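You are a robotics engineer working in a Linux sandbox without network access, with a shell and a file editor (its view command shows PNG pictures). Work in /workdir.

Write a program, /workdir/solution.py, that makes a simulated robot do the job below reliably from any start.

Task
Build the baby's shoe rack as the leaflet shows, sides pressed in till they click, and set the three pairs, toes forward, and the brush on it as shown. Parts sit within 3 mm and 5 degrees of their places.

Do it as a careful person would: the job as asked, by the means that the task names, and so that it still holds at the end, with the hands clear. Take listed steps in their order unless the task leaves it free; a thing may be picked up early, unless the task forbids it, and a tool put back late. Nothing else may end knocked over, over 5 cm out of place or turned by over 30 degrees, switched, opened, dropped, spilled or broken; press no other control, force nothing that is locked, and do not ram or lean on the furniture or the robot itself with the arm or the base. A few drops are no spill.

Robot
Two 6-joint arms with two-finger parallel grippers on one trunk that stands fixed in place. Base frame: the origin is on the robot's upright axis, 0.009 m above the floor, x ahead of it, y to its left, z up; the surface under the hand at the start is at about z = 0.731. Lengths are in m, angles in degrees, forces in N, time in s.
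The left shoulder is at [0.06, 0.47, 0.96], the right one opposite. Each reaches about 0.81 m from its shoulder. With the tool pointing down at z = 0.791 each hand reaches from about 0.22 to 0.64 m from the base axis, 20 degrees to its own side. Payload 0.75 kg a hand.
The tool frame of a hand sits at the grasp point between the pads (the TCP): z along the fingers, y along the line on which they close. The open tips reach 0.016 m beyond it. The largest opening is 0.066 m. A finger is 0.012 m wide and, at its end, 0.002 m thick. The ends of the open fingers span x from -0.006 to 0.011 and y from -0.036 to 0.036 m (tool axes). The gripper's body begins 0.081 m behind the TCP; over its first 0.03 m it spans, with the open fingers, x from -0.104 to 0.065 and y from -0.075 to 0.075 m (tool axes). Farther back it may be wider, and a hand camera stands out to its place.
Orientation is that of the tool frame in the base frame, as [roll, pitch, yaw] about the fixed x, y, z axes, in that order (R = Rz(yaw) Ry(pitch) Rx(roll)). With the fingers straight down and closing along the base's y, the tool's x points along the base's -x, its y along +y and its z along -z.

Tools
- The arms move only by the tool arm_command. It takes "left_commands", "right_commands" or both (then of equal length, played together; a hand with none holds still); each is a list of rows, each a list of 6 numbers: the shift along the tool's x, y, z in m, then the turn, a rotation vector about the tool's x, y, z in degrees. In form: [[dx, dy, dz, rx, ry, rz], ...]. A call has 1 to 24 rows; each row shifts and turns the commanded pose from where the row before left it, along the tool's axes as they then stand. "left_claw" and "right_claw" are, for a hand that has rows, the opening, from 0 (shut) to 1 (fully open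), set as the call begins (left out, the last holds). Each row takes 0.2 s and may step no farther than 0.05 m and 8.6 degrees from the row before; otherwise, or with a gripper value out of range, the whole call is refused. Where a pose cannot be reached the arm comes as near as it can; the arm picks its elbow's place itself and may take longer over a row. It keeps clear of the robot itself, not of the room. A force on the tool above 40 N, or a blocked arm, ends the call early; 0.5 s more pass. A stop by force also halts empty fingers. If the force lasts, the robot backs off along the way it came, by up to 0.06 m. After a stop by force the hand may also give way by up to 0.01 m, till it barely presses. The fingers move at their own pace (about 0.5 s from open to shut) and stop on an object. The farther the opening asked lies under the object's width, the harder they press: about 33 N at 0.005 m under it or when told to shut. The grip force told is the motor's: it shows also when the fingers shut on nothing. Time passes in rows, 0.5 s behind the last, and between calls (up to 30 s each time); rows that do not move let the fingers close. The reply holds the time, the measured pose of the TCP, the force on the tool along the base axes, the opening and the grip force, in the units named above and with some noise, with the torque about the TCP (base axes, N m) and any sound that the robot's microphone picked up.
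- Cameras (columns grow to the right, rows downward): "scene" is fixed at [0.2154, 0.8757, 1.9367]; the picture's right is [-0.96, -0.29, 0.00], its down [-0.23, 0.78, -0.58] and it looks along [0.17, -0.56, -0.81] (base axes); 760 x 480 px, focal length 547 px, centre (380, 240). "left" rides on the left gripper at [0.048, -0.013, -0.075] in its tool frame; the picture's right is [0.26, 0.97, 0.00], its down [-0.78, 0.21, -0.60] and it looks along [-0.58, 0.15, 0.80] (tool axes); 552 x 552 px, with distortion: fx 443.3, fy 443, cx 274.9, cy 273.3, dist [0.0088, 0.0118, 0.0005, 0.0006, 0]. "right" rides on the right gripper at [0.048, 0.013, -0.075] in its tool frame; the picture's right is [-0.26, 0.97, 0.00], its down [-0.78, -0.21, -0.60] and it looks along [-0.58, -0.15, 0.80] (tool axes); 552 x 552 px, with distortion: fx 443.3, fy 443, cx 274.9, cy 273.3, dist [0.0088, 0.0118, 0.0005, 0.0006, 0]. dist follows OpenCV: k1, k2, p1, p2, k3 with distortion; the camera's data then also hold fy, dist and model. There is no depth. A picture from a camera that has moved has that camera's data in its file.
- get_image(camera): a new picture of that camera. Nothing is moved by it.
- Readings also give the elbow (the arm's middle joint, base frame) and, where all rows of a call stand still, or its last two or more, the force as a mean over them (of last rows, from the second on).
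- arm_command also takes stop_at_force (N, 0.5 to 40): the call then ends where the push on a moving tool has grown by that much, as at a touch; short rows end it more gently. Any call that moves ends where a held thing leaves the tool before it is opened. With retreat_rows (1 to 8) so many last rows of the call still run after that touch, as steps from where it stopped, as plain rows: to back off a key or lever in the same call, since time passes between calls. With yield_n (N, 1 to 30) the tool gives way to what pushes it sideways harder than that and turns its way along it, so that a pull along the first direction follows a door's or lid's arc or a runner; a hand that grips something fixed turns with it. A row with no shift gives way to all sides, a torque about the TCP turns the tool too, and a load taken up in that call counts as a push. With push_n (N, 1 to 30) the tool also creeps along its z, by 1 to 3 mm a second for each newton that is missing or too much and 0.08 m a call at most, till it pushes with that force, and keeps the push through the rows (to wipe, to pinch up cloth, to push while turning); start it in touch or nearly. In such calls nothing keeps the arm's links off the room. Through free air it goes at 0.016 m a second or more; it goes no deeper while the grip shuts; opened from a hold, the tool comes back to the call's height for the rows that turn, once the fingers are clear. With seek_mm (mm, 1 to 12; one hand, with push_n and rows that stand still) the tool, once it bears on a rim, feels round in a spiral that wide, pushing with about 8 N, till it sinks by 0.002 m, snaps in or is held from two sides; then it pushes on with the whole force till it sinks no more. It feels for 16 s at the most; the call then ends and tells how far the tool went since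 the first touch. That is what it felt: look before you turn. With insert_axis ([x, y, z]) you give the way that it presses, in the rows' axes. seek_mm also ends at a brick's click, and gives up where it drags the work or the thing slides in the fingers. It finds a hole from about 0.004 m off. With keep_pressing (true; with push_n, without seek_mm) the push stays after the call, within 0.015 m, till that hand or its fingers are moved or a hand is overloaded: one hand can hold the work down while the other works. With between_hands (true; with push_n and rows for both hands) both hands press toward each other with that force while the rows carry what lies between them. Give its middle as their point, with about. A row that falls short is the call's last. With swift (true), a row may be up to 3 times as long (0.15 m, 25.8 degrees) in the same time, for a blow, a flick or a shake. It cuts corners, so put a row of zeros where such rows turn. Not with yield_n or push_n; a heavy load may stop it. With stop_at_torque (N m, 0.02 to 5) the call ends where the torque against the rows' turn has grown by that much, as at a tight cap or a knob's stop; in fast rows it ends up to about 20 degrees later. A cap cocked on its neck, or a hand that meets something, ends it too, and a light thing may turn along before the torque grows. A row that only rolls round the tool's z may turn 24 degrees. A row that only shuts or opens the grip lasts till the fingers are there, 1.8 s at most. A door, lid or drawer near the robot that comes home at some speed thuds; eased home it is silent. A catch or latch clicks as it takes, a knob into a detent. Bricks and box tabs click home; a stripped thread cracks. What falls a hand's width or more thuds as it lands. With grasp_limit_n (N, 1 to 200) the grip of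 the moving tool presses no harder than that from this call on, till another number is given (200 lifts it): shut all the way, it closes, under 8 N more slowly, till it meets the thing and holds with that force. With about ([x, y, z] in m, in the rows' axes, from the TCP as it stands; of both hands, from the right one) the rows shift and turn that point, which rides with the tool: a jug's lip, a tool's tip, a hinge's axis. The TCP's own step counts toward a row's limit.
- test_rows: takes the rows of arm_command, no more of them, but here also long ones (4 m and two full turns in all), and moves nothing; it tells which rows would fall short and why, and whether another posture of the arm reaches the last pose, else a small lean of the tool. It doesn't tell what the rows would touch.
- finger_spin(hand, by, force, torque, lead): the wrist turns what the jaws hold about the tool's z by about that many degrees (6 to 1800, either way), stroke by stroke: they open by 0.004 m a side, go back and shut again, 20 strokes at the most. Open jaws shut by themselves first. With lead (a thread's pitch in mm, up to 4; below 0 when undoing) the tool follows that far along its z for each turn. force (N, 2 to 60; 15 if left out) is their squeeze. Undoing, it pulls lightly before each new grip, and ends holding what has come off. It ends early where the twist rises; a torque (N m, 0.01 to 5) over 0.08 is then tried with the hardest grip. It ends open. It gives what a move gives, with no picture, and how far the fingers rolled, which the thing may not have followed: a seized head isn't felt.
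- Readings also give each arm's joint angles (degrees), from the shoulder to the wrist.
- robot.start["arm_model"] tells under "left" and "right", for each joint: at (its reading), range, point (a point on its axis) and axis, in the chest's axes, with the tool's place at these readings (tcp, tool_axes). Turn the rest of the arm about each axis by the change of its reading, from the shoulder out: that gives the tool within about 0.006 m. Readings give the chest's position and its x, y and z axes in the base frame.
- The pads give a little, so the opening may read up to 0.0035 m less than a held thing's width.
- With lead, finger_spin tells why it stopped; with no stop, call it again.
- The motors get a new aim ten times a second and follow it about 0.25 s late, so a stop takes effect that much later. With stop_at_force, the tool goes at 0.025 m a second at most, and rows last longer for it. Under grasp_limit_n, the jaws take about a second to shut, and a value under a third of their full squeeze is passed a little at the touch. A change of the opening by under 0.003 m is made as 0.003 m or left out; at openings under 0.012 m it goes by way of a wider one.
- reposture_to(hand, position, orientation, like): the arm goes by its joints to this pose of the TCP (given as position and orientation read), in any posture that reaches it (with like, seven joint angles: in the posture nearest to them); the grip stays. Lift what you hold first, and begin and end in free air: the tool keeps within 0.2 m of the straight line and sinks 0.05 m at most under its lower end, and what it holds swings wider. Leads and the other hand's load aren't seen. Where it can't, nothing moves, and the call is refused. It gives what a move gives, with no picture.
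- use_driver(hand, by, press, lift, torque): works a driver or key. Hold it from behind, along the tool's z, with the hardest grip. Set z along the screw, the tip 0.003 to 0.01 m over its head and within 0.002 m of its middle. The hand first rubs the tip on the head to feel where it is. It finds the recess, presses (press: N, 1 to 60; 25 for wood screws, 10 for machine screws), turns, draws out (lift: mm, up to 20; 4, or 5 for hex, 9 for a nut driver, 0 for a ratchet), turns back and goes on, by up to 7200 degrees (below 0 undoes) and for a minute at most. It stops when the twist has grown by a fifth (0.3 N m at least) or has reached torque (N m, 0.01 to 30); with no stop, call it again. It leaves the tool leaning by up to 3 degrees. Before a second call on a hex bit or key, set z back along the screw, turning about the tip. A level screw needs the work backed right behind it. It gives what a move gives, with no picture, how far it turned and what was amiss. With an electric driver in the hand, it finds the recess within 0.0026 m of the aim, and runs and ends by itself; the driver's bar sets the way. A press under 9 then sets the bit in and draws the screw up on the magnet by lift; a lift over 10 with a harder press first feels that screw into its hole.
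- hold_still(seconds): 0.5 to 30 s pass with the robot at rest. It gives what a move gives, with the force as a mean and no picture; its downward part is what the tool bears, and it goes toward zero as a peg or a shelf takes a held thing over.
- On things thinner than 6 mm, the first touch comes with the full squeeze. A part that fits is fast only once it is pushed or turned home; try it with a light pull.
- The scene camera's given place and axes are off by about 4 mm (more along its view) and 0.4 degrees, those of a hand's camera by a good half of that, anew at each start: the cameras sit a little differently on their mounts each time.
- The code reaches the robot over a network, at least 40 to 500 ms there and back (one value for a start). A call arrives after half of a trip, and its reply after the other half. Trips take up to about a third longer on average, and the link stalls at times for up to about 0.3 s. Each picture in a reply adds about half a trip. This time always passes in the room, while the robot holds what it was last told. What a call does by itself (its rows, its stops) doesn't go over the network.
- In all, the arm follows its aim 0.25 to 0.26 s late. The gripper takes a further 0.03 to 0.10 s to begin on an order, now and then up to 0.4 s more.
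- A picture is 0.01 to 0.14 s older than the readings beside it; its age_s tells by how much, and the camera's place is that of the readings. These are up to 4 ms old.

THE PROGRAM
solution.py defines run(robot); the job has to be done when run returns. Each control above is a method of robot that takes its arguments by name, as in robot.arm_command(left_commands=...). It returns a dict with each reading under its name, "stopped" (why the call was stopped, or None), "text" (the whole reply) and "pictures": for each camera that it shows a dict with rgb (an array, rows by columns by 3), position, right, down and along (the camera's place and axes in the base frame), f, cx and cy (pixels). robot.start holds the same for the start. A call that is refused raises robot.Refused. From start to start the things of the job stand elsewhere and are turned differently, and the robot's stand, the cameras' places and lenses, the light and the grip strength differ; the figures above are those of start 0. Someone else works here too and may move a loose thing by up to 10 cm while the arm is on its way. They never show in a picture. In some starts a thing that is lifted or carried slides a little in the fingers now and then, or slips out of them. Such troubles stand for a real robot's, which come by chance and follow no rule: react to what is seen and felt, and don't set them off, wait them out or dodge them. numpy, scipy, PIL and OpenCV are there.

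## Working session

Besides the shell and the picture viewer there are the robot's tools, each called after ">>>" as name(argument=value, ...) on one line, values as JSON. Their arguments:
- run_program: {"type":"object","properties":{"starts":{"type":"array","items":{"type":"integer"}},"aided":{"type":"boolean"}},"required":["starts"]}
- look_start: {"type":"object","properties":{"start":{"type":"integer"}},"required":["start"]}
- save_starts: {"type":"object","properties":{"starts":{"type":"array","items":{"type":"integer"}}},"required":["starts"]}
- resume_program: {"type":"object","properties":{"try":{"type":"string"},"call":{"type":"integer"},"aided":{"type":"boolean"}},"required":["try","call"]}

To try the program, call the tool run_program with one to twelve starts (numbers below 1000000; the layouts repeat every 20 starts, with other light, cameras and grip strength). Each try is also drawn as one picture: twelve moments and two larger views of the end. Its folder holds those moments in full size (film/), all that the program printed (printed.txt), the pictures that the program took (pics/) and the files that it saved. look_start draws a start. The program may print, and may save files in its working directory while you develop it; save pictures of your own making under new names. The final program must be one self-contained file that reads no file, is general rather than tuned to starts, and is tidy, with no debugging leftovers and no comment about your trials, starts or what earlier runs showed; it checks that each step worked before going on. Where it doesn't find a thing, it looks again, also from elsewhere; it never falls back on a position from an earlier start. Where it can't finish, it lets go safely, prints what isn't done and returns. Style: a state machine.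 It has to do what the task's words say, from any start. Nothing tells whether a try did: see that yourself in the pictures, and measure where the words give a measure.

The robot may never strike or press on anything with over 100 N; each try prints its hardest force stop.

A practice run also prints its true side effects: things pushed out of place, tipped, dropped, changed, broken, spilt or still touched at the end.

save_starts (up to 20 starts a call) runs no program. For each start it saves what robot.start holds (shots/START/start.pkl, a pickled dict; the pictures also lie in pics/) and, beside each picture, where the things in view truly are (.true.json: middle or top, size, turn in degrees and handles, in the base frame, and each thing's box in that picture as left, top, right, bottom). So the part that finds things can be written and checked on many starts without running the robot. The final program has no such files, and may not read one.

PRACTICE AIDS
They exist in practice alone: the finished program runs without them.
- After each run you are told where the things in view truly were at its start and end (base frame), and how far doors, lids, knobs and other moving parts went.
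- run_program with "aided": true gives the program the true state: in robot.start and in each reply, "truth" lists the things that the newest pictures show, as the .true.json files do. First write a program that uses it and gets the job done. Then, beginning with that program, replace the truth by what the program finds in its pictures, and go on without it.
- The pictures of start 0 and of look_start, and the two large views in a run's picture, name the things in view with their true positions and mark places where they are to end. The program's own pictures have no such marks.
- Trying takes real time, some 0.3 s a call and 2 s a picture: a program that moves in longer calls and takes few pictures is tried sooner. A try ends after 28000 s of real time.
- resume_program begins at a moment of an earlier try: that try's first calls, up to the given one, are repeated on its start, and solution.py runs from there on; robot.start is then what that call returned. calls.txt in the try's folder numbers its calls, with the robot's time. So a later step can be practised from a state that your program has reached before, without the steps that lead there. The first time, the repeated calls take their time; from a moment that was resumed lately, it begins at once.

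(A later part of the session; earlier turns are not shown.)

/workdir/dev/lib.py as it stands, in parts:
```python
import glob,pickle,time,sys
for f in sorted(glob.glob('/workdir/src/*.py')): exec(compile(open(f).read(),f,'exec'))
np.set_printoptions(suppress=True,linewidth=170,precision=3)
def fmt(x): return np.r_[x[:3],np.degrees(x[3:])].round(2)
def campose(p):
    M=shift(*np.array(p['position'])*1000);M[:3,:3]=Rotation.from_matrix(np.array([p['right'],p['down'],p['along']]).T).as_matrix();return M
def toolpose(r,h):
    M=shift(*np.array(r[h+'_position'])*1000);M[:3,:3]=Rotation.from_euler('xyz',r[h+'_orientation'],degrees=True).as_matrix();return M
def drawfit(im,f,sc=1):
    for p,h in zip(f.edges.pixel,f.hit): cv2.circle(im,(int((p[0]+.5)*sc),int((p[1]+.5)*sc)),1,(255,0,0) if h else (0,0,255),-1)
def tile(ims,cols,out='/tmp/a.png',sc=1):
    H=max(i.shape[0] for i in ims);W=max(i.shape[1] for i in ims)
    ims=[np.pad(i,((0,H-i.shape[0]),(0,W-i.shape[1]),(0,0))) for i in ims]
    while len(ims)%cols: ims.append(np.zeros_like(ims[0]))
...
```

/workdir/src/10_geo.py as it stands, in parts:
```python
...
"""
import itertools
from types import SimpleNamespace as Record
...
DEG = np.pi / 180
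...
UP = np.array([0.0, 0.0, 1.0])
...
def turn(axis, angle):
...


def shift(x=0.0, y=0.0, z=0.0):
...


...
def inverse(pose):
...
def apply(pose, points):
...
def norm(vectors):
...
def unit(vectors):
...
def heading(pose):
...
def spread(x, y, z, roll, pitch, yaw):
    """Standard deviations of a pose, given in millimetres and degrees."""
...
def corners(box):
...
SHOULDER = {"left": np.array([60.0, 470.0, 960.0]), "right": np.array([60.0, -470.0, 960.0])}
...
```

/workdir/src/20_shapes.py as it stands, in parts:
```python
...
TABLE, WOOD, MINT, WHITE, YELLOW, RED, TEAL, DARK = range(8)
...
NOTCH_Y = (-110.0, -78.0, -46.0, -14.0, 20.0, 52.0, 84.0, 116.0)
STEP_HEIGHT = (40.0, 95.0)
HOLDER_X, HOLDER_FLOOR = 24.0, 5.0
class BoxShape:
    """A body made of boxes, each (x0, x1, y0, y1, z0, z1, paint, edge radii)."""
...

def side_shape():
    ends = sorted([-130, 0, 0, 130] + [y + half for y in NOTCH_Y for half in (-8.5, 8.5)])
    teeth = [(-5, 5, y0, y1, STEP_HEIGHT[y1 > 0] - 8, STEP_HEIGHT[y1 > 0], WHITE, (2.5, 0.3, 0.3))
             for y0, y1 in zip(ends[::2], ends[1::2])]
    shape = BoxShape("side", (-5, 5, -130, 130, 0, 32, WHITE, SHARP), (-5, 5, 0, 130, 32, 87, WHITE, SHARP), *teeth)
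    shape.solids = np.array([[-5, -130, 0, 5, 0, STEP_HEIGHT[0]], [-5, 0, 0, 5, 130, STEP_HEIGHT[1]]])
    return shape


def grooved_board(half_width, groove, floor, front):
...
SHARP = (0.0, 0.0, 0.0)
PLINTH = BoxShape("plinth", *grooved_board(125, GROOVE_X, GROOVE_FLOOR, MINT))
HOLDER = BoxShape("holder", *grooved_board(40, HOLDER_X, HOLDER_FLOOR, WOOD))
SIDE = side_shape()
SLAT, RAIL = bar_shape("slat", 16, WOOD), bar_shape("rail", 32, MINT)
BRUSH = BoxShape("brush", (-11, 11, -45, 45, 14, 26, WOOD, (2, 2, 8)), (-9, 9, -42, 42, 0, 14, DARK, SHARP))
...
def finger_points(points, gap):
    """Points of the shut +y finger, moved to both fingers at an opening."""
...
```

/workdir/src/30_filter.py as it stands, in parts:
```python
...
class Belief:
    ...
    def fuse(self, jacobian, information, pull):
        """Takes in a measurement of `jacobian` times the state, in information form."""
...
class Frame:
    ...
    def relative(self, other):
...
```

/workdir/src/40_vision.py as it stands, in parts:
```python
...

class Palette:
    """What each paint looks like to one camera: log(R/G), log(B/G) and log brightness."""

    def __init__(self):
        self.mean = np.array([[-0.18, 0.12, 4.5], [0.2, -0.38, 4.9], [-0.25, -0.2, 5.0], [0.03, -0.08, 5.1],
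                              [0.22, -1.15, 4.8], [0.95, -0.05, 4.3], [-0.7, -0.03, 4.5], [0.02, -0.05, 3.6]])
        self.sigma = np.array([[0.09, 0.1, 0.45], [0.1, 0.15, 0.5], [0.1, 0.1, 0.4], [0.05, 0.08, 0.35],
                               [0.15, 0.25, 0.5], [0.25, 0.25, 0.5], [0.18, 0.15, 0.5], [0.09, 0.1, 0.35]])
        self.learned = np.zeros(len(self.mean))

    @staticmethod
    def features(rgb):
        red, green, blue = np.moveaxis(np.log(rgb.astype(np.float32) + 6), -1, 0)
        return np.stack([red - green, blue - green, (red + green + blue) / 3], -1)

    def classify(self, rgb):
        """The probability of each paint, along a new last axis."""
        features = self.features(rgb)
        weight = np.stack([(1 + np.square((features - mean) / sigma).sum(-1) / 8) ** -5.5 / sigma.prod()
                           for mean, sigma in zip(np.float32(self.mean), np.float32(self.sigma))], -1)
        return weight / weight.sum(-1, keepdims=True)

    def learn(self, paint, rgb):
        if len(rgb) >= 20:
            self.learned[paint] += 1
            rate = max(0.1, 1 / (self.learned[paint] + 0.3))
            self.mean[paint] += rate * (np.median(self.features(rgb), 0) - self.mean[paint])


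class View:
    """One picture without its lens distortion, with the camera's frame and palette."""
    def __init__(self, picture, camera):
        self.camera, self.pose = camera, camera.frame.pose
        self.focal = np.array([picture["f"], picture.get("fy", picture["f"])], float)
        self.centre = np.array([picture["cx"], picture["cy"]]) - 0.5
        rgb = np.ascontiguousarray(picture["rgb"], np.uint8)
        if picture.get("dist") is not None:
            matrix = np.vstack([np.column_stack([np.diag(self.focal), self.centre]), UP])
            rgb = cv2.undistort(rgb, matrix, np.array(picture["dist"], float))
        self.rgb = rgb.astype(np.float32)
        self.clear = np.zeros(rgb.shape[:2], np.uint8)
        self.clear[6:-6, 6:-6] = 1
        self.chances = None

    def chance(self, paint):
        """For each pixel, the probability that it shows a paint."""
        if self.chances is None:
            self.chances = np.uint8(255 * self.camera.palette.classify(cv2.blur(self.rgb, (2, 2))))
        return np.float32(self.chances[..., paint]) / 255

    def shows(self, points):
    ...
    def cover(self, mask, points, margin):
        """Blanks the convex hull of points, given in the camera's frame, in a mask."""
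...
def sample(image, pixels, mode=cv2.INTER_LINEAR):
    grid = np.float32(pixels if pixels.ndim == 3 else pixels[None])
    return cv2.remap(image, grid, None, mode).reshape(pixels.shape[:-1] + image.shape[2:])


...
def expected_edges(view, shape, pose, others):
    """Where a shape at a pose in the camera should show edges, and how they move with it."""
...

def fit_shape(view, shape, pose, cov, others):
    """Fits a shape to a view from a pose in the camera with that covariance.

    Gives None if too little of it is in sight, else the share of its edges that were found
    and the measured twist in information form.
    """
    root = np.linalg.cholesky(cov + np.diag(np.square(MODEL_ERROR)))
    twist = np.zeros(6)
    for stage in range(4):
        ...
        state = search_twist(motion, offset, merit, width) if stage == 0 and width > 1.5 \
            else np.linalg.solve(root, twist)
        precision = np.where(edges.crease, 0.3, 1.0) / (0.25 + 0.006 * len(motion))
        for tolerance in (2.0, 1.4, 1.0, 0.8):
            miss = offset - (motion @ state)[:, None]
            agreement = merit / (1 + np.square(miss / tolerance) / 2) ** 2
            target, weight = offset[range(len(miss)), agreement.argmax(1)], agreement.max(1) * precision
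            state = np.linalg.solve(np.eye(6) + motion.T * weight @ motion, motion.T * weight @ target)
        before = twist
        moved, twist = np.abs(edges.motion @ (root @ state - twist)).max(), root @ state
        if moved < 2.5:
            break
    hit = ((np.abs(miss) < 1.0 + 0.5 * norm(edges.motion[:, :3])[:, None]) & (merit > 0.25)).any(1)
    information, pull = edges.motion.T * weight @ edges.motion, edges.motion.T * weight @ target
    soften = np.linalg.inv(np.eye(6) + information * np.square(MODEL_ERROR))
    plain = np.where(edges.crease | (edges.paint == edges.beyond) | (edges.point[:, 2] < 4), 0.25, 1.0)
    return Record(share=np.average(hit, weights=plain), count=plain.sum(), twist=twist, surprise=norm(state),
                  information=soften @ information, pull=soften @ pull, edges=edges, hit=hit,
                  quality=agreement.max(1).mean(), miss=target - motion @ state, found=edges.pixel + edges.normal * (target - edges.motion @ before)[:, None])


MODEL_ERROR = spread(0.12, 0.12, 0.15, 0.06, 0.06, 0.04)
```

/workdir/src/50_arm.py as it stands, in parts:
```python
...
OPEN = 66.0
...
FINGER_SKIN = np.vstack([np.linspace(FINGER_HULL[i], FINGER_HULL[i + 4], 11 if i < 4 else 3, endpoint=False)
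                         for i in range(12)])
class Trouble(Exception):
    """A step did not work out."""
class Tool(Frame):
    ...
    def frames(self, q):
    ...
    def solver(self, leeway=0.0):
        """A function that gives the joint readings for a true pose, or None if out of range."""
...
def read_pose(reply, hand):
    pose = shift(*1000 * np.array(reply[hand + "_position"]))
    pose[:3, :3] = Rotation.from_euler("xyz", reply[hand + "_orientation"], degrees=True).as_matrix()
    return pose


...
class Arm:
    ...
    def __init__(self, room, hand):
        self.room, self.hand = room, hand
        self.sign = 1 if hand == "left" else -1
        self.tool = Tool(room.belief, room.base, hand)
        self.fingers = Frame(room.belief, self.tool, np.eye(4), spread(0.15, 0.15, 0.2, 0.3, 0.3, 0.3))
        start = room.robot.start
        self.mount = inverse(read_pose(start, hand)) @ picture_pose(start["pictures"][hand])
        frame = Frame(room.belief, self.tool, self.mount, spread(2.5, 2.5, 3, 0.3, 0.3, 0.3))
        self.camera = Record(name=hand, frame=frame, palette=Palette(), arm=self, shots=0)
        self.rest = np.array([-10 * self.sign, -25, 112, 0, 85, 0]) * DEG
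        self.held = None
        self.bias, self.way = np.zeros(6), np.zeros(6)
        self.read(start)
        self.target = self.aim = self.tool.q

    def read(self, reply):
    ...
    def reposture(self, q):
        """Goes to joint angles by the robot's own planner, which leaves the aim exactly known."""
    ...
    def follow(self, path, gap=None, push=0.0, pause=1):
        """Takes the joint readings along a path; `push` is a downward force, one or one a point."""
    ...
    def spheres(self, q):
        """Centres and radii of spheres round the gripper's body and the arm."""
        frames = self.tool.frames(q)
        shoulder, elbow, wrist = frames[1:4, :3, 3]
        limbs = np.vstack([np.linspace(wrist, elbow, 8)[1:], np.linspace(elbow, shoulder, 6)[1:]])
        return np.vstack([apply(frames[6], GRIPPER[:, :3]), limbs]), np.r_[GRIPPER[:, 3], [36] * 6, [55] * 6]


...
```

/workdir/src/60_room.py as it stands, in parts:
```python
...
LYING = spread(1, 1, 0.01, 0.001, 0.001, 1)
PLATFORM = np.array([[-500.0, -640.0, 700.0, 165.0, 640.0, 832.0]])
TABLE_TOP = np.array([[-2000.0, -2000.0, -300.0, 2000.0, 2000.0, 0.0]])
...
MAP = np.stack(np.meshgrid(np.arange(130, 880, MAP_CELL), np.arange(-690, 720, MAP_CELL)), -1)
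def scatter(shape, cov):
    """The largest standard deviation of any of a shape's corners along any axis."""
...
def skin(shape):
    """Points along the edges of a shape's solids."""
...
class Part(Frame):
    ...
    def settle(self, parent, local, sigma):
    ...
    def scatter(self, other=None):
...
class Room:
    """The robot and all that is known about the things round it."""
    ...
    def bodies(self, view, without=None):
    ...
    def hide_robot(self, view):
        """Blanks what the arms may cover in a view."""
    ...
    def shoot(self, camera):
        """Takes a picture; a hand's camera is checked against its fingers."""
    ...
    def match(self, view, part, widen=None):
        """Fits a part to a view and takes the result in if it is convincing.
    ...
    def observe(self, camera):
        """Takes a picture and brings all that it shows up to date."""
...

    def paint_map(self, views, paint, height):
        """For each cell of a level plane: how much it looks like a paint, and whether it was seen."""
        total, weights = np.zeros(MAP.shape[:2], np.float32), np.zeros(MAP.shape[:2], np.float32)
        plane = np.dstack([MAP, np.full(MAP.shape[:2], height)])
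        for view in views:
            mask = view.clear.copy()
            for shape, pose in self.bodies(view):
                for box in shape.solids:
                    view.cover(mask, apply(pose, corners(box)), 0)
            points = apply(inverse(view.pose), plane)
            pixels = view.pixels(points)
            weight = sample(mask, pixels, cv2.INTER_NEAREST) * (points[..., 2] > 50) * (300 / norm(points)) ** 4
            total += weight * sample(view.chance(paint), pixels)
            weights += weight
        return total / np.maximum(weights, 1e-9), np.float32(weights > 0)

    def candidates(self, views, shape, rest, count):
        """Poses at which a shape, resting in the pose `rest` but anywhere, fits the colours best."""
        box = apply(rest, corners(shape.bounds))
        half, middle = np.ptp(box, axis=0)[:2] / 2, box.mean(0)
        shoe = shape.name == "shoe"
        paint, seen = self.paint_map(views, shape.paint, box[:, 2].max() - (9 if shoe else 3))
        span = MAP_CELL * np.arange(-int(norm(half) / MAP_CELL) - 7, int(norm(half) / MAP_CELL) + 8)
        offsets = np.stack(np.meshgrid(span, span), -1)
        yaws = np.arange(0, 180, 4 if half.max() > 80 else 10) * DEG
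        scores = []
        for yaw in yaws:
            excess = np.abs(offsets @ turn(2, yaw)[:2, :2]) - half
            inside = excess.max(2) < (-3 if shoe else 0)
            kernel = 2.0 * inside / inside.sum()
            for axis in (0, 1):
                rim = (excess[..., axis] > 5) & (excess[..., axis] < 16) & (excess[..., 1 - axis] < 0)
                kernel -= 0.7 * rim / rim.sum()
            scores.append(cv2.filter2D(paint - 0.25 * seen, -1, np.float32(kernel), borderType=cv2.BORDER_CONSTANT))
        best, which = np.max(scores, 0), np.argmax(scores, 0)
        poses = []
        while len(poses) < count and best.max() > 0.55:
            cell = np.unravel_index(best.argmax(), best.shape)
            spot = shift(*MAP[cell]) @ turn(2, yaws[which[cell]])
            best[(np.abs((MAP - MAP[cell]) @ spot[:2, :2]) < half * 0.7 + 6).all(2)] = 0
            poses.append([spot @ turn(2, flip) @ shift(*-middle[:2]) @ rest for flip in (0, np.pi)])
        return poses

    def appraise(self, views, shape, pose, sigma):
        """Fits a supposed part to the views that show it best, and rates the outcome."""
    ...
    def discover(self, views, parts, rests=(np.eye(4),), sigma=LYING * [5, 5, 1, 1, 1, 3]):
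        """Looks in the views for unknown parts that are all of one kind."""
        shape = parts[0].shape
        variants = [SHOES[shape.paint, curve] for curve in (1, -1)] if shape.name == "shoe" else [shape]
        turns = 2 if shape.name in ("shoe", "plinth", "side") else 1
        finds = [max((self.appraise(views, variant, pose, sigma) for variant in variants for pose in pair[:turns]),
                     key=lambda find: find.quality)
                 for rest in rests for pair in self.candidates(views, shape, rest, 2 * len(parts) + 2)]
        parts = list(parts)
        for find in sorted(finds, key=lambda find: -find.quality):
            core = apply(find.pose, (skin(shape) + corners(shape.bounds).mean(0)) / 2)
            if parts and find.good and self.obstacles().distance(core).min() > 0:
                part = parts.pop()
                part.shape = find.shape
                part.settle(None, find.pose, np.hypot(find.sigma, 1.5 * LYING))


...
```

```bash
cd /workdir/src; python3 - <<'E'
p='20_shapes.py';s=open(p).read()
s=s.replace('''def side_shape():
    ends = sorted([-130, 0, 0, 130] + [y + half for y in NOTCH_Y for half in (-8.5, 8.5)])
    teeth = [(-5, 5, y0, y1, STEP_HEIGHT[y1 > 0] - 8, STEP_HEIGHT[y1 > 0], WHITE, (2.5, 0.3, 0.3))
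             for y0, y1 in zip(ends[::2], ends[1::2])]
    shape = BoxShape("side", (-5, 5, -130, 130, 0, 32, WHITE, SHARP), (-5, 5, 0, 130, 32, 87, WHITE, SHARP), *teeth)
    shape.solids = np.array([[-5, -130, 0, 5, 0, STEP_HEIGHT[0]], [-5, 0, 0, 5, 130, STEP_HEIGHT[1]]])
    return shape
''','''def side_boxes(x=0.0, z=0.0):
    ends = sorted([-130, 0, 0, 130] + [y + half for y in NOTCH_Y for half in (-8.5, 8.5)])
    low, high = z + np.array(STEP_HEIGHT) - 8
    teeth = [(y0, y1, (low, high)[y1 > 0], z + STEP_HEIGHT[y1 > 0], WHITE, (2.5, 0.3, 0.3))
             for y0, y1 in zip(ends[::2], ends[1::2])]
    plates = [(-130, 130, z, low, WHITE, SHARP), (0, 130, low, high, WHITE, SHARP)]
    return [(x - 5, x + 5, *box) for box in plates + teeth]
''')
s=s.replace("SIDE = side_shape()\n",'''FULL_HOLDER = BoxShape("full holder", *grooved_board(40, HOLDER_X, HOLDER_FLOOR, WOOD),
                       *side_boxes(-HOLDER_X, HOLDER_FLOOR), *side_boxes(HOLDER_X, HOLDER_FLOOR))
SIDE = BoxShape("side", *side_boxes())
SIDE.solids = np.array([[-5, -130, 0, 5, 0, STEP_HEIGHT[0]], [-5, 0, 0, 5, 130, STEP_HEIGHT[1]]])
''')
open(p,'w').write(s)
p='60_room.py';s=open(p).read()
s=s.replace("PLATFORM = np.array([[-500.0, -640.0, 700.0, 165.0, 640.0, 832.0]])","PLATFORM = np.array([[-500, -640, 700, 165, 640, 832], [-80, 375, 832, 145, 565, 905],\n                     [-80, -565, 832, 145, -375, 905], [-80, -40, 832, 40, 40, 2000]], float)")
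s=s.replace('''        paint, seen = self.paint_map(views, shape.paint, box[:, 2].max() - (9 if shoe else 3))
''','''        height = 25 if shape is FULL_HOLDER else box[:, 2].max() - (9 if shoe else 3)
        paint, seen = self.paint_map(views, list(set(shape.paints) - {DARK}), height)
''').replace('''def paint_map(self, views, paint, height):
        """For each cell of a level plane: how much it looks like a paint,''','''def paint_map(self, views, paints, height):
        """For each cell of a level plane: how much it looks like the paints,''').replace("view.chance(paint)","view.chance(paints)").replace('("shoe", "plinth", "side")','("shoe", "plinth", "side", "full holder")')
s=s.replace('''            mask = view.clear.copy()
            for shape, pose in self.bodies(view):
                for box in shape.solids:
                    view.cover(mask, apply(pose, corners(box)), 0)
            points = apply(inverse(view.pose), plane)
            pixels = view.pixels(points)
            weight = sample(mask, pixels, cv2.INTER_NEAREST) * (points[..., 2] > 50) * (300 / norm(points)) ** 4
            total += weight * sample(view.chance(paints), pixels)
''','''            points = apply(inverse(view.pose), plane)
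            weight = self.sight(view, plane)
            total += weight * sample(view.chance(paints), view.pixels(points))
''').replace('''    def paint_map(''','''    def sight(self, view, plane):
        """How well a view shows points that no known thing covers; 1 is from 300 mm straight above."""
        mask = view.clear.copy()
        for shape, pose in self.bodies(view):
            for box in shape.solids:
                if apply(view.pose @ pose, corners(box))[:, 2].max() > plane[0, 0, 2] - 8:
                    view.cover(mask, apply(pose, corners(box)), 0)
        points = apply(inverse(view.pose), plane)
        seen = sample(mask, view.pixels(points), cv2.INTER_NEAREST) * (points[..., 2] > 50)
        return seen * (300 * (view.pose[2, 3] - plane[..., 2]) / np.square(points).sum(2)) ** 2

    def paint_map(''')
open(p,'w').write(s)
p='40_vision.py';s=open(p).read()
s=s.replace('''def chance(self, paint):
        """For each pixel, the probability that it shows a paint."""''','''def chance(self, paints):
        """For each pixel, the probability that it shows one of the paints."""''').replace("np.float32(self.chances[..., paint]) / 255","np.float32(self.chances[..., paints].sum(2)) / 255")
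s=s.replace('''        self.camera, self.pose = camera, camera.frame.pose
''','''        self.camera = camera
''').replace('''        self.clear = np.zeros(rgb.shape[:2], np.uint8)
        self.clear[6:-6, 6:-6] = 1
        self.chances = None
''','''        self.chances, self.fits = None, {}
        self.follow_camera()

    def follow_camera(self):
        self.pose = self.camera.frame.pose
        self.clear = np.zeros(self.rgb.shape[:2], np.uint8)
        self.clear[6:-6, 6:-6] = 1
''')
open(p,'w').write(s)
p='10_geo.py';s=open(p).read();s=s.replace("import itertools","import copy\nimport itertools");open(p,'w').write(s)
p='50_arm.py';s=open(p).read()
s=s.replace("np.array([-10 * self.sign, -25, 112, 0, 85, 0]) * DEG","np.array([30 * self.sign, -25, 112, 0, 90, 0]) * DEG")
s=s.replace("arm=self, shots=0)\n","arm=self, shots=0)\n        self.camera.view = View(start[\"pictures\"][hand], self.camera)\n")
s=s.replace("np.linspace(elbow, shoulder, 6)[1:]])","np.linspace(elbow, shoulder, 6)[1:-1]])").replace("[55] * 6]","[55] * 5]")
open(p,'w').write(s)
E
sed -i '/        view.fits = {}/d' 60_room.py
cat > 70_motion.py <<'E'


# ------------------------------------------------------- moving and looking

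def clearance(arm, q, gap, obstacles, load=None):
    """The free room round the fingers and their load, and that round the rest of the arm."""
    points = np.vstack([*finger_points(FINGER_SKIN, gap), *([] if load is None else [load])])
    centres, radii = arm.spheres(q)
    distance = obstacles.distance(np.vstack([centres, apply(arm.tool.frames(q)[6], points)]))
    return distance[len(radii):].min(), (distance[:len(radii)] - radii).min()


def leeway_of(arm):
    """A function that tells the least free room of an arm in a posture, as things stand now."""
    obstacles, other = arm.room.obstacles([arm.held]), arm.room.other(arm)
    load = apply(arm.held.local, skin(arm.held.shape)) if arm.held else None

    def bulk(which, q):
        centres, radii = which.spheres(q)
        return np.vstack([centres, apply(which.tool.frames(q)[6], [0, 0, -30])]), np.append(radii, 58)

    their_centres, their_radii = bulk(other, other.tool.q)

    def leeway(q):
        centres, radii = bulk(arm, q)
        between = (norm(centres[:, None] - their_centres) - radii[:, None] - their_radii).min()
        return min(*clearance(arm, q, arm.gap if arm.held else OPEN, obstacles, load), between - 15)
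    return leeway


def raised(arm, q, level):
    """The posture `q` with the tool lifted to a level, drawn in as far as that needs."""
    pose, solve = arm.tool.frames(q)[6], arm.tool.solver(DEG)
    inward = unit((SHOULDER[arm.hand] - pose[:3, 3]) * [1, 1, 0])
    for draw in range(0, 121, 15) if pose[2, 3] < level else ():
        lifted = solve(shift(*draw * inward + (level - pose[2, 3]) * UP) @ pose)
        if lifted is not None and np.abs(lifted - q).max() < 80 * DEG:
            return lifted
    return q


def route(arm, goal):
    """The lowest free way, up, over and down, to a posture; None if there is none."""
    leeway, start = leeway_of(arm), arm.target
    ends = [(arm.tool.frames(q)[6, :3, 3], leeway(q)) for q in (start, goal)]

    def free(q):
        spot = arm.tool.frames(q)[6, :3, 3]
        return leeway(q) > min(20, *(room - 2 + 0.15 * norm(spot - end) for end, room in ends))

    for level in (0, 100, 140, 180, 230, 280, 340) if ends[1][1] > 0 else ():
        stops = [start, raised(arm, start, level), raised(arm, goal, level), goal]
        if all(free(q) for a, b in zip(stops, stops[1:])
               for q in np.linspace(a, b, int(norm((b - a) * [600, 600, 400, 200, 250, 140]) / 22) + 2)[1:]):
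            return [b for a, b in zip(stops, stops[1:]) if b is not a for _ in range(2)] or [goal]
    return None


def travel(arm, goal):
    path, other = route(arm, goal), arm.room.other(arm)
    if path is None and not other.held and other.target is not other.rest and goal is not arm.rest:
        travel(other, other.rest)
        path = route(arm, goal)
    if path is None:
        raise Trouble(f"no free way for the {arm.hand} arm")
    arm.follow(path, None if arm.held else OPEN)


def vantages(arm, targets, distances, count, lowest=35):
    """Yields free postures that aim the hand's camera at one of the targets, with what it would see.

    While one is being looked at, the arm is supposed to be in it.
    """
    random, solve, leeway = arm.room.random, arm.tool.solver(), leeway_of(arm)
    to_tool, postures = inverse(arm.camera.frame.local), []
    for _ in range(60 * count):
        azimuth, roll = random.uniform(-np.pi, np.pi, 2)
        q = solve(shift(*targets[random.integers(len(targets))]) @ turn(2, azimuth)
                  @ turn(1, random.uniform(90 + lowest, 175) * DEG) @ turn(2, roll)
                  @ shift(z=-random.uniform(*distances)) @ turn(0, random.uniform(-20, 4) * DEG) @ to_tool)
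        if q is not None and abs(q[3]) < 100 * DEG and q[4] > 18 * DEG and -95 * DEG < q[0] * arm.sign < 40 * DEG:
            postures.append(q)
            if len(postures) == 2 * count:
                break
    now, view = arm.tool.q, copy.copy(arm.camera.view)
    try:
        for q in itertools.islice((q for q in postures if leeway(q) > 30), count):
            arm.tool.q = q
            view.follow_camera()
            arm.room.hide_robot(view)
            yield q, view
    finally:
        arm.tool.q = now


def foresee(room, view, parts):
    """The belief as it would be after these parts were found in a view."""
    belief = copy.deepcopy(room.belief)
    for part in parts:
        pose, jacobian = part.relative(view.camera.frame)
        if view.shows(apply(pose, corners(part.shape.bounds))):
            edges = expected_edges(view, part.shape, pose, room.bodies(view, part))
            if plainness(edges).sum() > 18:
                information = edges.motion.T * plainness(edges) @ edges.motion / (0.4 + 0.01 * len(edges.pixel))
                belief.fuse(jacobian, softening(information) @ information, np.zeros(6))
    return belief


def look_from_best(options):
    """Takes a picture from the best of (score, arm, posture)."""
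    if not options:
        raise Trouble("no place to look from")
    _, arm, q = max(options, key=lambda option: option[0] - 0.03 * norm(option[2] - option[1].target))
    travel(arm, q)
    return arm.room.observe(arm.camera)


def calibrate(arm):
    """Looks at the plinth from many sides, which tells the errors of the arm and its camera."""
    room, views = arm.room, []
    for _ in range(14):
        reach = 0 if len(views) < 2 else 70
        targets = apply(room.plinth.pose, corners([-reach, -reach, 16, reach, reach, 16]))
        options = []
        for q, view in vantages(arm, targets, (340, 430) if len(views) < 2 else (270, 380), 25, 50):
            if arm.tool.pose[2, 3] > 170:
                pose, jacobian = room.plinth.relative(arm.camera.frame)
                seen = plainness(expected_edges(view, PLINTH, pose, [])).sum()
                news = np.linalg.slogdet(jacobian @ room.belief.cov @ jacobian.T + np.diag(np.square(2 * MODEL_ERROR)))
                options.append((min(seen, 100) / 8 + (news[1] if views else 0), arm, q))
        view = look_from_best(options)
        if view.fits[room.plinth] and view.fits[room.plinth].good:
            views.append(view)
        if len(views) == 7:
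            return views
    raise Trouble(f"the {arm.hand} camera doesn't find the plinth")


def sweep(room, views, wanted, most, level=15):
    """Adds views until the wanted cells of the map have been seen well enough."""
    plane = np.dstack([MAP, np.full(MAP.shape[:2], level)])[::5, ::5]
    lack = np.maximum(0.5 * wanted[::5, ::5] - sum(room.sight(view, plane) for view in views), 0)
    for _ in range(most):
        if not (lack > 0.2).any():
            break
        options = [(np.minimum(room.sight(view, plane), lack).sum() / 20, arm, q) for arm in room.arms if not arm.held
                   for q, view in vantages(arm, plane[lack > 0.2], (290, 420), 25, 50) if arm.tool.pose[2, 3] > 170]
        if not options or max(option[0] for option in options) < 0.25:
            break
        views.append(look_from_best(options))
        lack = np.maximum(lack - room.sight(views[-1], plane), 0)
    return views


def inspect(room, part, tolerance, reference=None, arms=None, most=4):
    """Looks at a part until its pose is known well enough; False if it isn't seen where it should be."""
    size = norm(np.ptp(corners(part.shape.bounds), axis=0))
    targets = apply(part.pose, (skin(part.shape) + 2 * corners(part.shape.bounds).mean(0)) / 3)
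    seen = misses = 0
    for _ in range(most):
        jacobian, options = part.relative(reference)[1], []
        for arm in arms or [arm for arm in room.arms if not arm.held]:
            for q, view in vantages(arm, targets, (130 + size / 5, 260 + size / 3), 14, 25):
                belief = foresee(room, view, {part: 0, room.plinth: 0})
                options.append((-np.log(max(scatter(part.shape, jacobian @ belief.cov @ jacobian.T), 0.7 * tolerance)),
                                arm, q))
        fit = look_from_best(options).fits[part]
        seen, misses = seen + bool(fit and fit.good), misses + bool(fit and fit.absent)
        if misses > seen + 1 or seen > misses and part.scatter(reference) < tolerance:
            break
    return seen > misses
E
python3 - <<'E'
p='/workdir/src/40_vision.py';s=open(p).read()
s=s.replace('''    soften = np.linalg.inv(np.eye(6) + information * np.square(MODEL_ERROR))
    plain = np.where(edges.crease | (edges.paint == edges.beyond) | (edges.point[:, 2] < 4), 0.25, 1.0)
''','''    soften, plain = softening(information), plainness(edges)
''').replace(", miss=target - motion @ state, found=edges.pixel + edges.normal * (target - edges.motion @ before)[:, None])",")").replace("        before = twist\n","")
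s=s.replace('''

MODEL_ERROR = spread(0.12, 0.12, 0.15, 0.06, 0.06, 0.04)
''','').replace('''def fit_shape(''','''def plainness(edges):
    """How surely each edge shows: creases, like paints and edges in the shade of a foot count less."""
    return np.where(edges.crease | (edges.paint == edges.beyond) | (edges.point[:, 2] < 4), 0.25, 1.0)


def softening(information):
    """The factor that keeps one fit from claiming more than the models are good for."""
    return np.linalg.inv(np.eye(6) + information * np.square(MODEL_ERROR))


def fit_shape(''').replace("class Palette:","MODEL_ERROR = spread(0.12, 0.12, 0.15, 0.06, 0.06, 0.04)\n\n\nclass Palette:")
s=s.replace('''    grid = np.float32(pixels if pixels.ndim == 3 else pixels[None])
''','''    if not pixels.size:
        return np.zeros(pixels.shape[:-1] + image.shape[2:])
    grid = np.float32(pixels if pixels.ndim == 3 else pixels[None])
''')
open(p,'w').write(s)
E
cat > 90_job.py <<'E'


# --------------------------------------------------------------------- job

class Job:
    def __init__(self, robot):
        self.room = Room(robot)

    def start(self):
        room = self.room
        for arm in room.arms:
            arm.reposture(arm.rest)
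        self.views = [room.shoot(room.scene)]
        room.discover(self.views, [room.plinth], sigma=LYING * [8, 8, 1500, 1, 1, 3])
        print(room.plinth.known, room.plinth.pose[:3, 3].round())
        pose = room.plinth.pose
        room.plinth.settle(None, shift(*pose[:2, 3]) @ turn(2, heading(pose)), LYING * [15, 15, 1, 1, 1, 3])
        room.match(self.views[0], room.plinth)
        for arm in room.arms:
            self.views += calibrate(arm)[3:]
        return "survey"

    def survey(self):
        room = self.room
        wanted = (MAP[..., 0] > 190) & (MAP[..., 0] < 760) & (np.abs(MAP[..., 1] - 20) < 560)
        sweep(room, self.views, wanted, 14)
        return "end"

    def end(self):
        return None


def run(robot):
    job, state = Job(robot), "start"
    while state:
        state = getattr(job, state)()
E
cat > ../dev/harness.py <<'E'


# ---- development harness
import pickle, time, traceback, os
np.set_printoptions(suppress=True, linewidth=200, precision=2)
def fmt(x): return np.r_[x[:3], np.degrees(x[3:])].round(2)
class Recorder:
    def __init__(s, robot):
        s.robot, s.start, s.Refused, s.log, s.lines, s.t = robot, robot.start, robot.Refused, [], [], 0
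    def __getattr__(s, name):
        def call(**k):
            r = getattr(s.robot, name)(**k); s.t = r.get('t', s.t)
            s.log.append((name, k, {**r, 'pictures': {c: {a: b for a, b in p.items() if a != 'rgb'} for c, p in r['pictures'].items()}}))
            extra = {a: b for a, b in r.items() if not a.startswith(('left_', 'right_', 'chest')) and a not in ('t', 'text', 'pictures', 'truth') and b}
            if extra: note('EXTRA', extra)
            return r
        return call
REC = [None]
def note(*a):
    r = REC[0]
    if r: r.lines.append(f'[{len(r.log)} {r.t:.0f}] ' + ' '.join(f'{x:.2f}' if isinstance(x, float) else str(x).replace('\n', '') for x in a))
    else: print(*a)
def wrap(cls, name, after):
    f = getattr(cls, name)
    def g(*a, **k):
        r = f(*a, **k); after(r, *a, **k); return r
    setattr(cls, name, g)
def _obs(view, room, camera, *a, **k):
    im = np.uint8(view.rgb[:, :, ::-1] * (0.75 + 0.25 * view.clear[..., None])).copy(); s = ''
    for p, f in view.fits.items():
        if f:
            if f.count > 5: s += f' {p.shape.name[:2]}{room.parts.index(p)}{"" if f.good else "!"}:{f.share:.2f}/{f.count:.0f}/{f.surprise:.1f}'
            for q, h in zip(f.edges.pixel, f.hit): cv2.circle(im, (int(q[0] + .5), int(q[1] + .5)), 1, (255, 0, 0) if h else (0, 0, 255), -1)
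    note('  view', camera.name[0], s)
    if REC[0]: cv2.imwrite(f'v{len(REC[0].log):04d}.jpg', im, [1, 88])
wrap(Room, 'observe', _obs)
View.__getstate__ = lambda s: {**s.__dict__, 'rgb': np.uint8(s.rgb), 'chances': None, 'fits': {}} if PICKLING else s.__dict__
View.__setstate__ = lambda s, d: s.__dict__.update({**d, 'rgb': np.asarray(d['rgb'], np.float32)})
PICKLING = False
class Pick(pickle.Pickler):
    def persistent_id(s, o):
        if isinstance(o, Recorder): return 'robot'
        if isinstance(o, ShoeShape): return f'SHOES[{o.paint},{o.curve}]'
        if isinstance(o, BoxShape): return [k for k, v in globals().items() if v is o][0]
        if isinstance(o, type) and globals().get(o.__name__) is o and o.__name__ != 'Rotation': return o.__name__
def save_job(job, name):
    global PICKLING
    PICKLING = True
    with open(name, 'wb') as f: Pick(f).dump(job)
    PICKLING = False
def load_job(name, robot):
    class U(pickle.Unpickler):
        def persistent_load(s, k): return robot if k == 'robot' else eval(k)
    return U(open(name, 'rb')).load()
E
cat > ../dev/run_survey.py <<'E'
def run(robot):
    rec = REC[0] = Recorder(robot)
    try:
        job, state = Job(rec), "start"
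        while state:
            state = getattr(job, state)(); note(state, time.process_time())
        save_job(job, 'job.pkl'); print(os.path.exists('/workdir/dev/lib.py'), os.getcwd())
    except Exception: print(traceback.format_exc()[-600:])
    finally:
        pickle.dump(rec.log, open('log.pkl', 'wb')); open('notes.txt', 'w').write('\n'.join(rec.lines) + '\n')
E
cd ..; cat src/*.py dev/harness.py dev/run_survey.py > solution.py; sed -i "s#for f in sorted(glob.glob('/workdir/src/\*.py'))#for f in sorted(glob.glob('/workdir/src/*.py'))+['/workdir/dev/harness.py']#" dev/lib.py; python3 -c "import solution"
```

```text
(no output)
```

>>> run_program(starts=[0], aided=true)

```text
start 0: the program ran to its end; ended at 40 s after 31 calls; force stops 0; side effects: none; picture: runs/008_start0/film.png
truly, at the start (base frame, m): rack plinth middle [0.389, 0.115, 0.739], turned -92.0 degrees; rack slat middle [0.304, 0.421, 0.739], turned -96.0 degrees; rack slat middle [0.343, 0.398, 0.739], turned -94.0 degrees; rack slat middle [0.424, 0.385, 0.739], turned -93.0 degrees; heel rail middle [0.385, 0.395, 0.747], turned -94.0 degrees; rack slat middle [0.461, 0.385, 0.739], turned -93.0 degrees; rack slat middle [0.502, 0.401, 0.739], turned -93.0 degrees; rack slat middle [0.602, 0.113, 0.739], turned 107.0 degrees; heel rail middle [0.558, 0.384, 0.747], turned -96.0 degrees; pram shoe middle [0.587, -0.361, 0.745], turned 11.0 degrees; pram shoe middle [0.647, -0.098, 0.745], turned -31.0 degrees; pram shoe middle [0.293, -0.204, 0.745], turned 88.0 degrees; pram shoe middle [0.386, -0.382, 0.745], turned -161.0 degrees; pram shoe middle [0.413, -0.251, 0.745], turned -174.0 degrees; pram shoe middle [0.547, -0.2, 0.745], turned 96.0 degrees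; small shoe brush middle [0.501, -0.386, 0.744], turned 141.0 degrees
truly, at the end (base frame, m): rack plinth middle [0.389, 0.115, 0.739], turned -92.0 degrees; rack slat middle [0.304, 0.421, 0.739], turned -96.0 degrees; rack slat middle [0.343, 0.398, 0.739], turned -94.0 degrees; rack slat middle [0.424, 0.385, 0.739], turned -93.0 degrees; heel rail middle [0.385, 0.395, 0.747], turned -94.0 degrees; rack slat middle [0.461, 0.385, 0.739], turned -93.0 degrees; rack slat middle [0.502, 0.401, 0.739], turned -93.0 degrees; rack slat middle [0.602, 0.113, 0.739], turned 107.0 degrees; heel rail middle [0.558, 0.384, 0.747], turned -96.0 degrees; pram shoe middle [0.587, -0.361, 0.745], turned 11.0 degrees; pram shoe middle [0.647, -0.098, 0.745], turned -31.0 degrees; pram shoe middle [0.293, -0.204, 0.745], turned 88.0 degrees; pram shoe middle [0.386, -0.382, 0.745], turned -161.0 degrees; pram shoe middle [0.413, -0.251, 0.745], turned -174.0 degrees; pram shoe middle [0.547, -0.2, 0.745], turned 96.0 degrees; small shoe brush middle [0.501, -0.386, 0.744], turned 141.0 degrees
False [0. 0. 0.]
Traceback (most recent call last):
  File "solution.py", line 1335, in run
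    state = getattr(job, state)(); note(state, time.process_time())
  File "solution.py", line 1259, in start
    self.views += calibrate(arm)[3:]
                  ~~~~~~~~~^^^^^
  File "solution.py", line 1204, in calibrate
    raise Trouble(f"the {arm.hand} camera doesn't find the plinth")
<run_path>.Trouble: the left camera doesn't find the plinth
```

```bash
cd /workdir; cat runs/008_start0/notes.txt; ls runs/008_start0 runs/008_start0/pics | grep -v json | tr '\n' ' '
```

```text
[4 9] EXTRA {"left joints allow a turn about the tool's z of": [180.0, -170.0]}
[5 9]   view l  pl0!:0.05/126/2.7
[6 12] EXTRA {"left joints allow a turn about the tool's z of": [170.0, -170.0]}
[7 12]   view l  pl0!:0.00/130/0.3
[8 15] EXTRA {"left joints allow a turn about the tool's z of": [170.0, -170.0]}
[9 15]   view l  pl0!:0.00/157/0.4
[10 17] EXTRA {"left joints allow a turn about the tool's z of": [180.0, -160.0]}
[11 17]   view l  pl0!:0.00/114/0.5
[12 19] EXTRA {"left joints allow a turn about the tool's z of": [160.0, -180.0]}
[13 19]   view l  pl0!:0.03/118/2.4
[14 22] EXTRA {"left joints allow a turn about the tool's z of": [180.0, -160.0]}
[15 22]   view l  pl0!:0.04/138/3.7
[16 24] EXTRA {"left joints allow a turn about the tool's z of": [170.0, -170.0]}
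[17 24]   view l  pl0!:0.00/125/0.4
[18 26] EXTRA {"left joints allow a turn about the tool's z of": [190.0, -150.0]}
[19 26]   view l  pl0!:0.00/149/0.8
[20 29] EXTRA {"left joints allow a turn about the tool's z of": [190.0, -150.0]}
[21 29]   view l  pl0!:0.11/158/1.8
[22 31] EXTRA {"left joints allow a turn about the tool's z of": [190.0, -150.0]}
[23 31]   view l  pl0!:0.05/129/1.9
[24 33] EXTRA {"left joints allow a turn about the tool's z of": [170.0, -170.0]}
[25 33]   view l  pl0!:0.03/118/2.7
[26 36] EXTRA {"left joints allow a turn about the tool's z of": [170.0, -170.0]}
[27 36]   view l  pl0!:0.00/158/0.3
[28 38] EXTRA {"left joints allow a turn about the tool's z of": [180.0, -160.0]}
[29 38]   view l  pl0!:0.00/142/0.5
[30 40] EXTRA {"left joints allow a turn about the tool's z of": [170.0, -170.0]}
[31 40]   view l  pl0!:0.00/153/0.2
runs/008_start0: calls.txt film film.png log.pkl notes.txt pics printed.txt solution.py v0005.jpg v0007.jpg v0009.jpg v0011.jpg v0013.jpg v0015.jpg v0017.jpg v0019.jpg v0021.jpg v0023.jpg v0025.jpg v0027.jpg v0029.jpg v0031.jpg  runs/008_start0/pics: 000_left.png 000_right.png 000_scene.png 003_scene.png 005_left.png 008_left.png 010_left.png 013_left.png 015_left.png 017_left.png 020_left.png 022_left.png 025_left.png 027_left.png 029_left.png 032_left.png 034_left.png 036_left.png 
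```

```bash
cd /workdir/dev; sed -i "s/a.startswith(('left_', 'right_', 'chest'))/a.startswith(('left_', 'right_', 'chest', 'left joints', 'right joints'))/" harness.py; cat >> lib.py <<'E'
class Replay:
    class Refused(Exception): pass
    def __init__(s,run):
        import json
        s.d=f'/workdir/runs/{run}';s.L=pickle.load(open(s.d+'/log.pkl','rb'));s.i=0;fs=sorted(glob.glob(s.d+'/pics/*.png'),key=lambda f:int(f.split('/')[-1].split('_')[0]))[3:];s.f={}
        for i,(n,k,r) in enumerate(s.L):
            if r['pictures']: s.f[i]=fs.pop(0)
        s.start=pickle.load(open(s.d+'/start.pkl' if os.path.exists(s.d+'/start.pkl') else f'/workdir/shots/{run.split("start")[1]}/start.pkl','rb'))
    def __getattr__(s,name):
        def call(**k):
            n,kk,r=s.L[s.i];assert n==name,(s.i,n,name)
            r={**r,'pictures':{c:{**p,'rgb':cv2.imread(s.f[s.i])[:,:,::-1]} for c,p in r['pictures'].items()}}
            s.i+=1;return r
        return call
E
cat > d3.py <<'E'
from lib import *
R=Room(Replay('008_start0'))
for a in R.arms: a.reposture(a.rest)
v=R.shoot(R.scene);im=np.uint8(v.rgb[:,:,::-1]*(.6+.4*v.clear[...,None])).copy()
for pair in R.candidates([v],PLINTH,np.eye(4),4):
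    for P in pair:
        f=fit_shape(v,PLINTH,inverse(v.pose)@P,np.diag((LYING * [8, 8, 1500, 1, 1, 3])**2),[]);print(P[:2,3],heading(P)/DEG,f and (f.share,f.quality,f.count));f and drawfit(im,f)
v.chance([0]);C=np.array([[120,100,80],[100,170,220],[160,230,160],[255,255,255],[0,255,255],[0,0,255],[200,200,0],[0,0,0]])
tile([im,np.uint8(v.chances/255@C)],2)
E
python3 d3.py
```

```text
[388. 123.] 88.0 (np.float64(0.8344594594594594), np.float64(0.689440897098888), np.float64(148.0))
[388. 123.] -92.00000000000001 (np.float64(0.9865900383141762), np.float64(0.8291950081960394), np.float64(130.5))
[382.  27.] 88.0 (np.float64(0.39864864864864863), np.float64(0.18993240050079072), np.float64(148.0))
[382.  27.] -92.00000000000001 (np.float64(0.4467680608365019), np.float64(0.19561193851814745), np.float64(131.5))
[283. 126.] 88.0 (np.float64(0.3757115749525617), np.float64(0.37950308386982506), np.float64(131.75))
[283. 126.] -92.00000000000001 (np.float64(0.5389048991354467), np.float64(0.5351402425203178), np.float64(86.75))
[493. 120.] 88.0 (np.float64(0.3530405405405405), np.float64(0.3653662410383963), np.float64(148.0))
[493. 120.] -92.00000000000001 (np.float64(0.3821292775665399), np.float64(0.42021993936540925), np.float64(131.5))
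```

View /tmp/a.png

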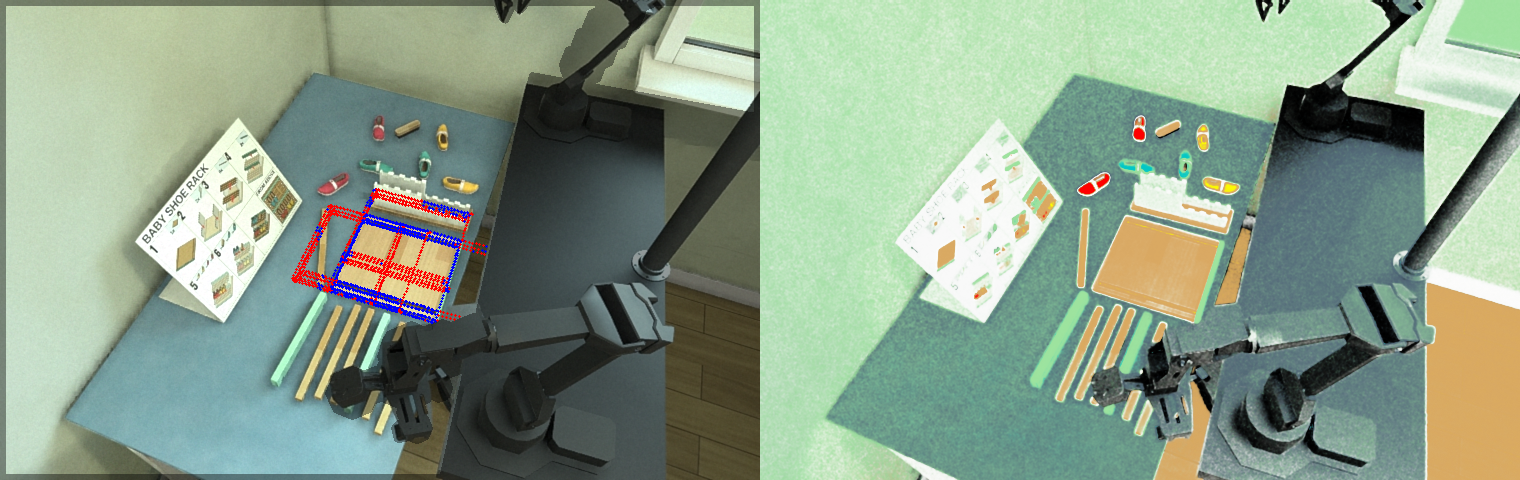

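```bash
cd /workdir/dev; cat > d1.py <<'E'
from lib import *
import json
class Fake:
    def __init__(s,st): s.start=st
    def get_image(s,camera): return s.start
ims=[]
for n in range(20):
    st=pickle.load(open(f'/workdir/shots/{n}/start.pkl','rb'));tr=json.load(open(f'/workdir/shots/{n}/pics/000_scene.true.json'))['things']
    R=Room(Fake(st));v=R.shoot(R.scene);R.discover([v],[R.plinth],sigma=LYING*[8,8,1,1,1,3]);P=R.plinth.pose
    fl=[R.appraise([v],PLINTH,P@turn(2,a),LYING*3).quality for a in(0,np.pi)]
    P0=shift(*np.array(tr[0]['centre'][:2])*1e3)
    f=max((R.appraise([v],LEAFLET,P0@shift(x,y)@turn(2,-90*DEG)@turn(0,-32*DEG),spread(30,30,5,3,.1,6)) for y in(-120,-40,40,120) for x in (300,360)),key=lambda f:f.quality)
    print(n,R.plinth.known,(P-P0)[:2,3].round(),round(heading(P)/DEG-tr[0]['yaw']),np.array(fl),'leaf %.2f %.2f'%(f.share,f.quality),f.pose[:3,3].round(),(f.pose-P0)[:2,3].round(),Rotation.from_matrix(f.pose[:3,:3]).as_euler('xyz',degrees=True).round())
E
python3 d1.py
```

```text
0 False [-389. -115.] 92 [0. 0.] leaf 0.71 0.44 [748. 173. -33.] [359.  58.] [-26.  -4. -98.]
1 False [-428.  -81.] 74 [0. 0.] leaf 0.75 0.37 [741.  89.  -5.] [313.   8.] [-43.   2. -88.]
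2 True [-0. 15.] 0 [0.665 0.788] leaf 0.97 0.41 [709.  68.   2.] [304.  46.] [-34.   1. -89.]
3 True [  2. -11.] 1 [0.775 0.496] leaf 0.70 0.33 [730. -45.  16.] [337. -50.] [ -24.   -7. -104.]
4 True [3. 6.] 0 [0.852 0.697] leaf 0.82 0.50 [757.  84. -36.] [362.  45.] [ -23.   -5. -100.]
5 True [  3. -10.] 0 [0.712 0.598] leaf 0.89 0.40 [682.  59.  -7.] [311.  -7.] [-33.  -2. -93.]
6 True [2. 6.] 0 [0.856 0.835] leaf 0.83 0.44 [694.  93.  24.] [254.  77.] [-35.   1. -89.]
7 True [2. 7.] 0 [0.88  0.732] leaf 0.76 0.52 [650. -43.  14.] [286. -58.] [-28.   2. -86.]
8 True [5. 3.] 0 [0.879 0.593] leaf 0.98 0.67 [707.  94.  25.] [306.  95.] [-30.  -0. -90.]
9 True [11. -0.] 0 [0.643 0.469] leaf 0.69 0.30 [784.  29. -23.] [340. -25.] [ -24.   -6. -101.]
10 False [-377.  -75.] 84 [0. 0.] leaf 0.54 0.32 [693. 117.  -9.] [316.  42.] [-33.  10. -75.]
11 True [ 9. -3.] 1 [0.791 0.731] leaf 0.80 0.37 [682.  14. -11.] [320.  -3.] [-36.   0. -90.]
12 True [  1. -38.] 0 [0.807 0.617] leaf 0.88 0.50 [685.  16.  21.] [318.  -1.] [-29.  -1. -91.]
13 True [-4.  2.] 0 [0.772 0.563] leaf 0.78 0.35 [727.   7.  29.] [299.   6.] [-24.   4. -83.]
14 False [-420.  -86.] -93 [0. 0.] leaf 0.93 0.49 [643. 102.  38.] [223.  16.] [-29.  -1. -91.]
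15 True [ 21. -15.] 90 [0.592 0.148] leaf 0.82 0.53 [700.  77.  26.] [331. -32.] [-30.  -1. -92.]
16 True [5. 5.] 0 [0.931 0.888] leaf 0.95 0.48 [769. -26. -20.] [332. -45.] [-26.  -4. -97.]
17 False [-421.  -87.] 92 [0. 0.] leaf 0.83 0.36 [697. 148.  16.] [276.  61.] [-34.   0. -89.]
18 False [-464.  -43.] 82 [0. 0.] leaf 0.60 0.35 [785.  38. -13.] [321.  -5.] [-41.   2. -88.]
19 False [-423.  -33.] 94 [0. 0.] leaf 0.62 0.31 [691.  48.  17.] [268.  15.] [-22.   1. -87.]
```

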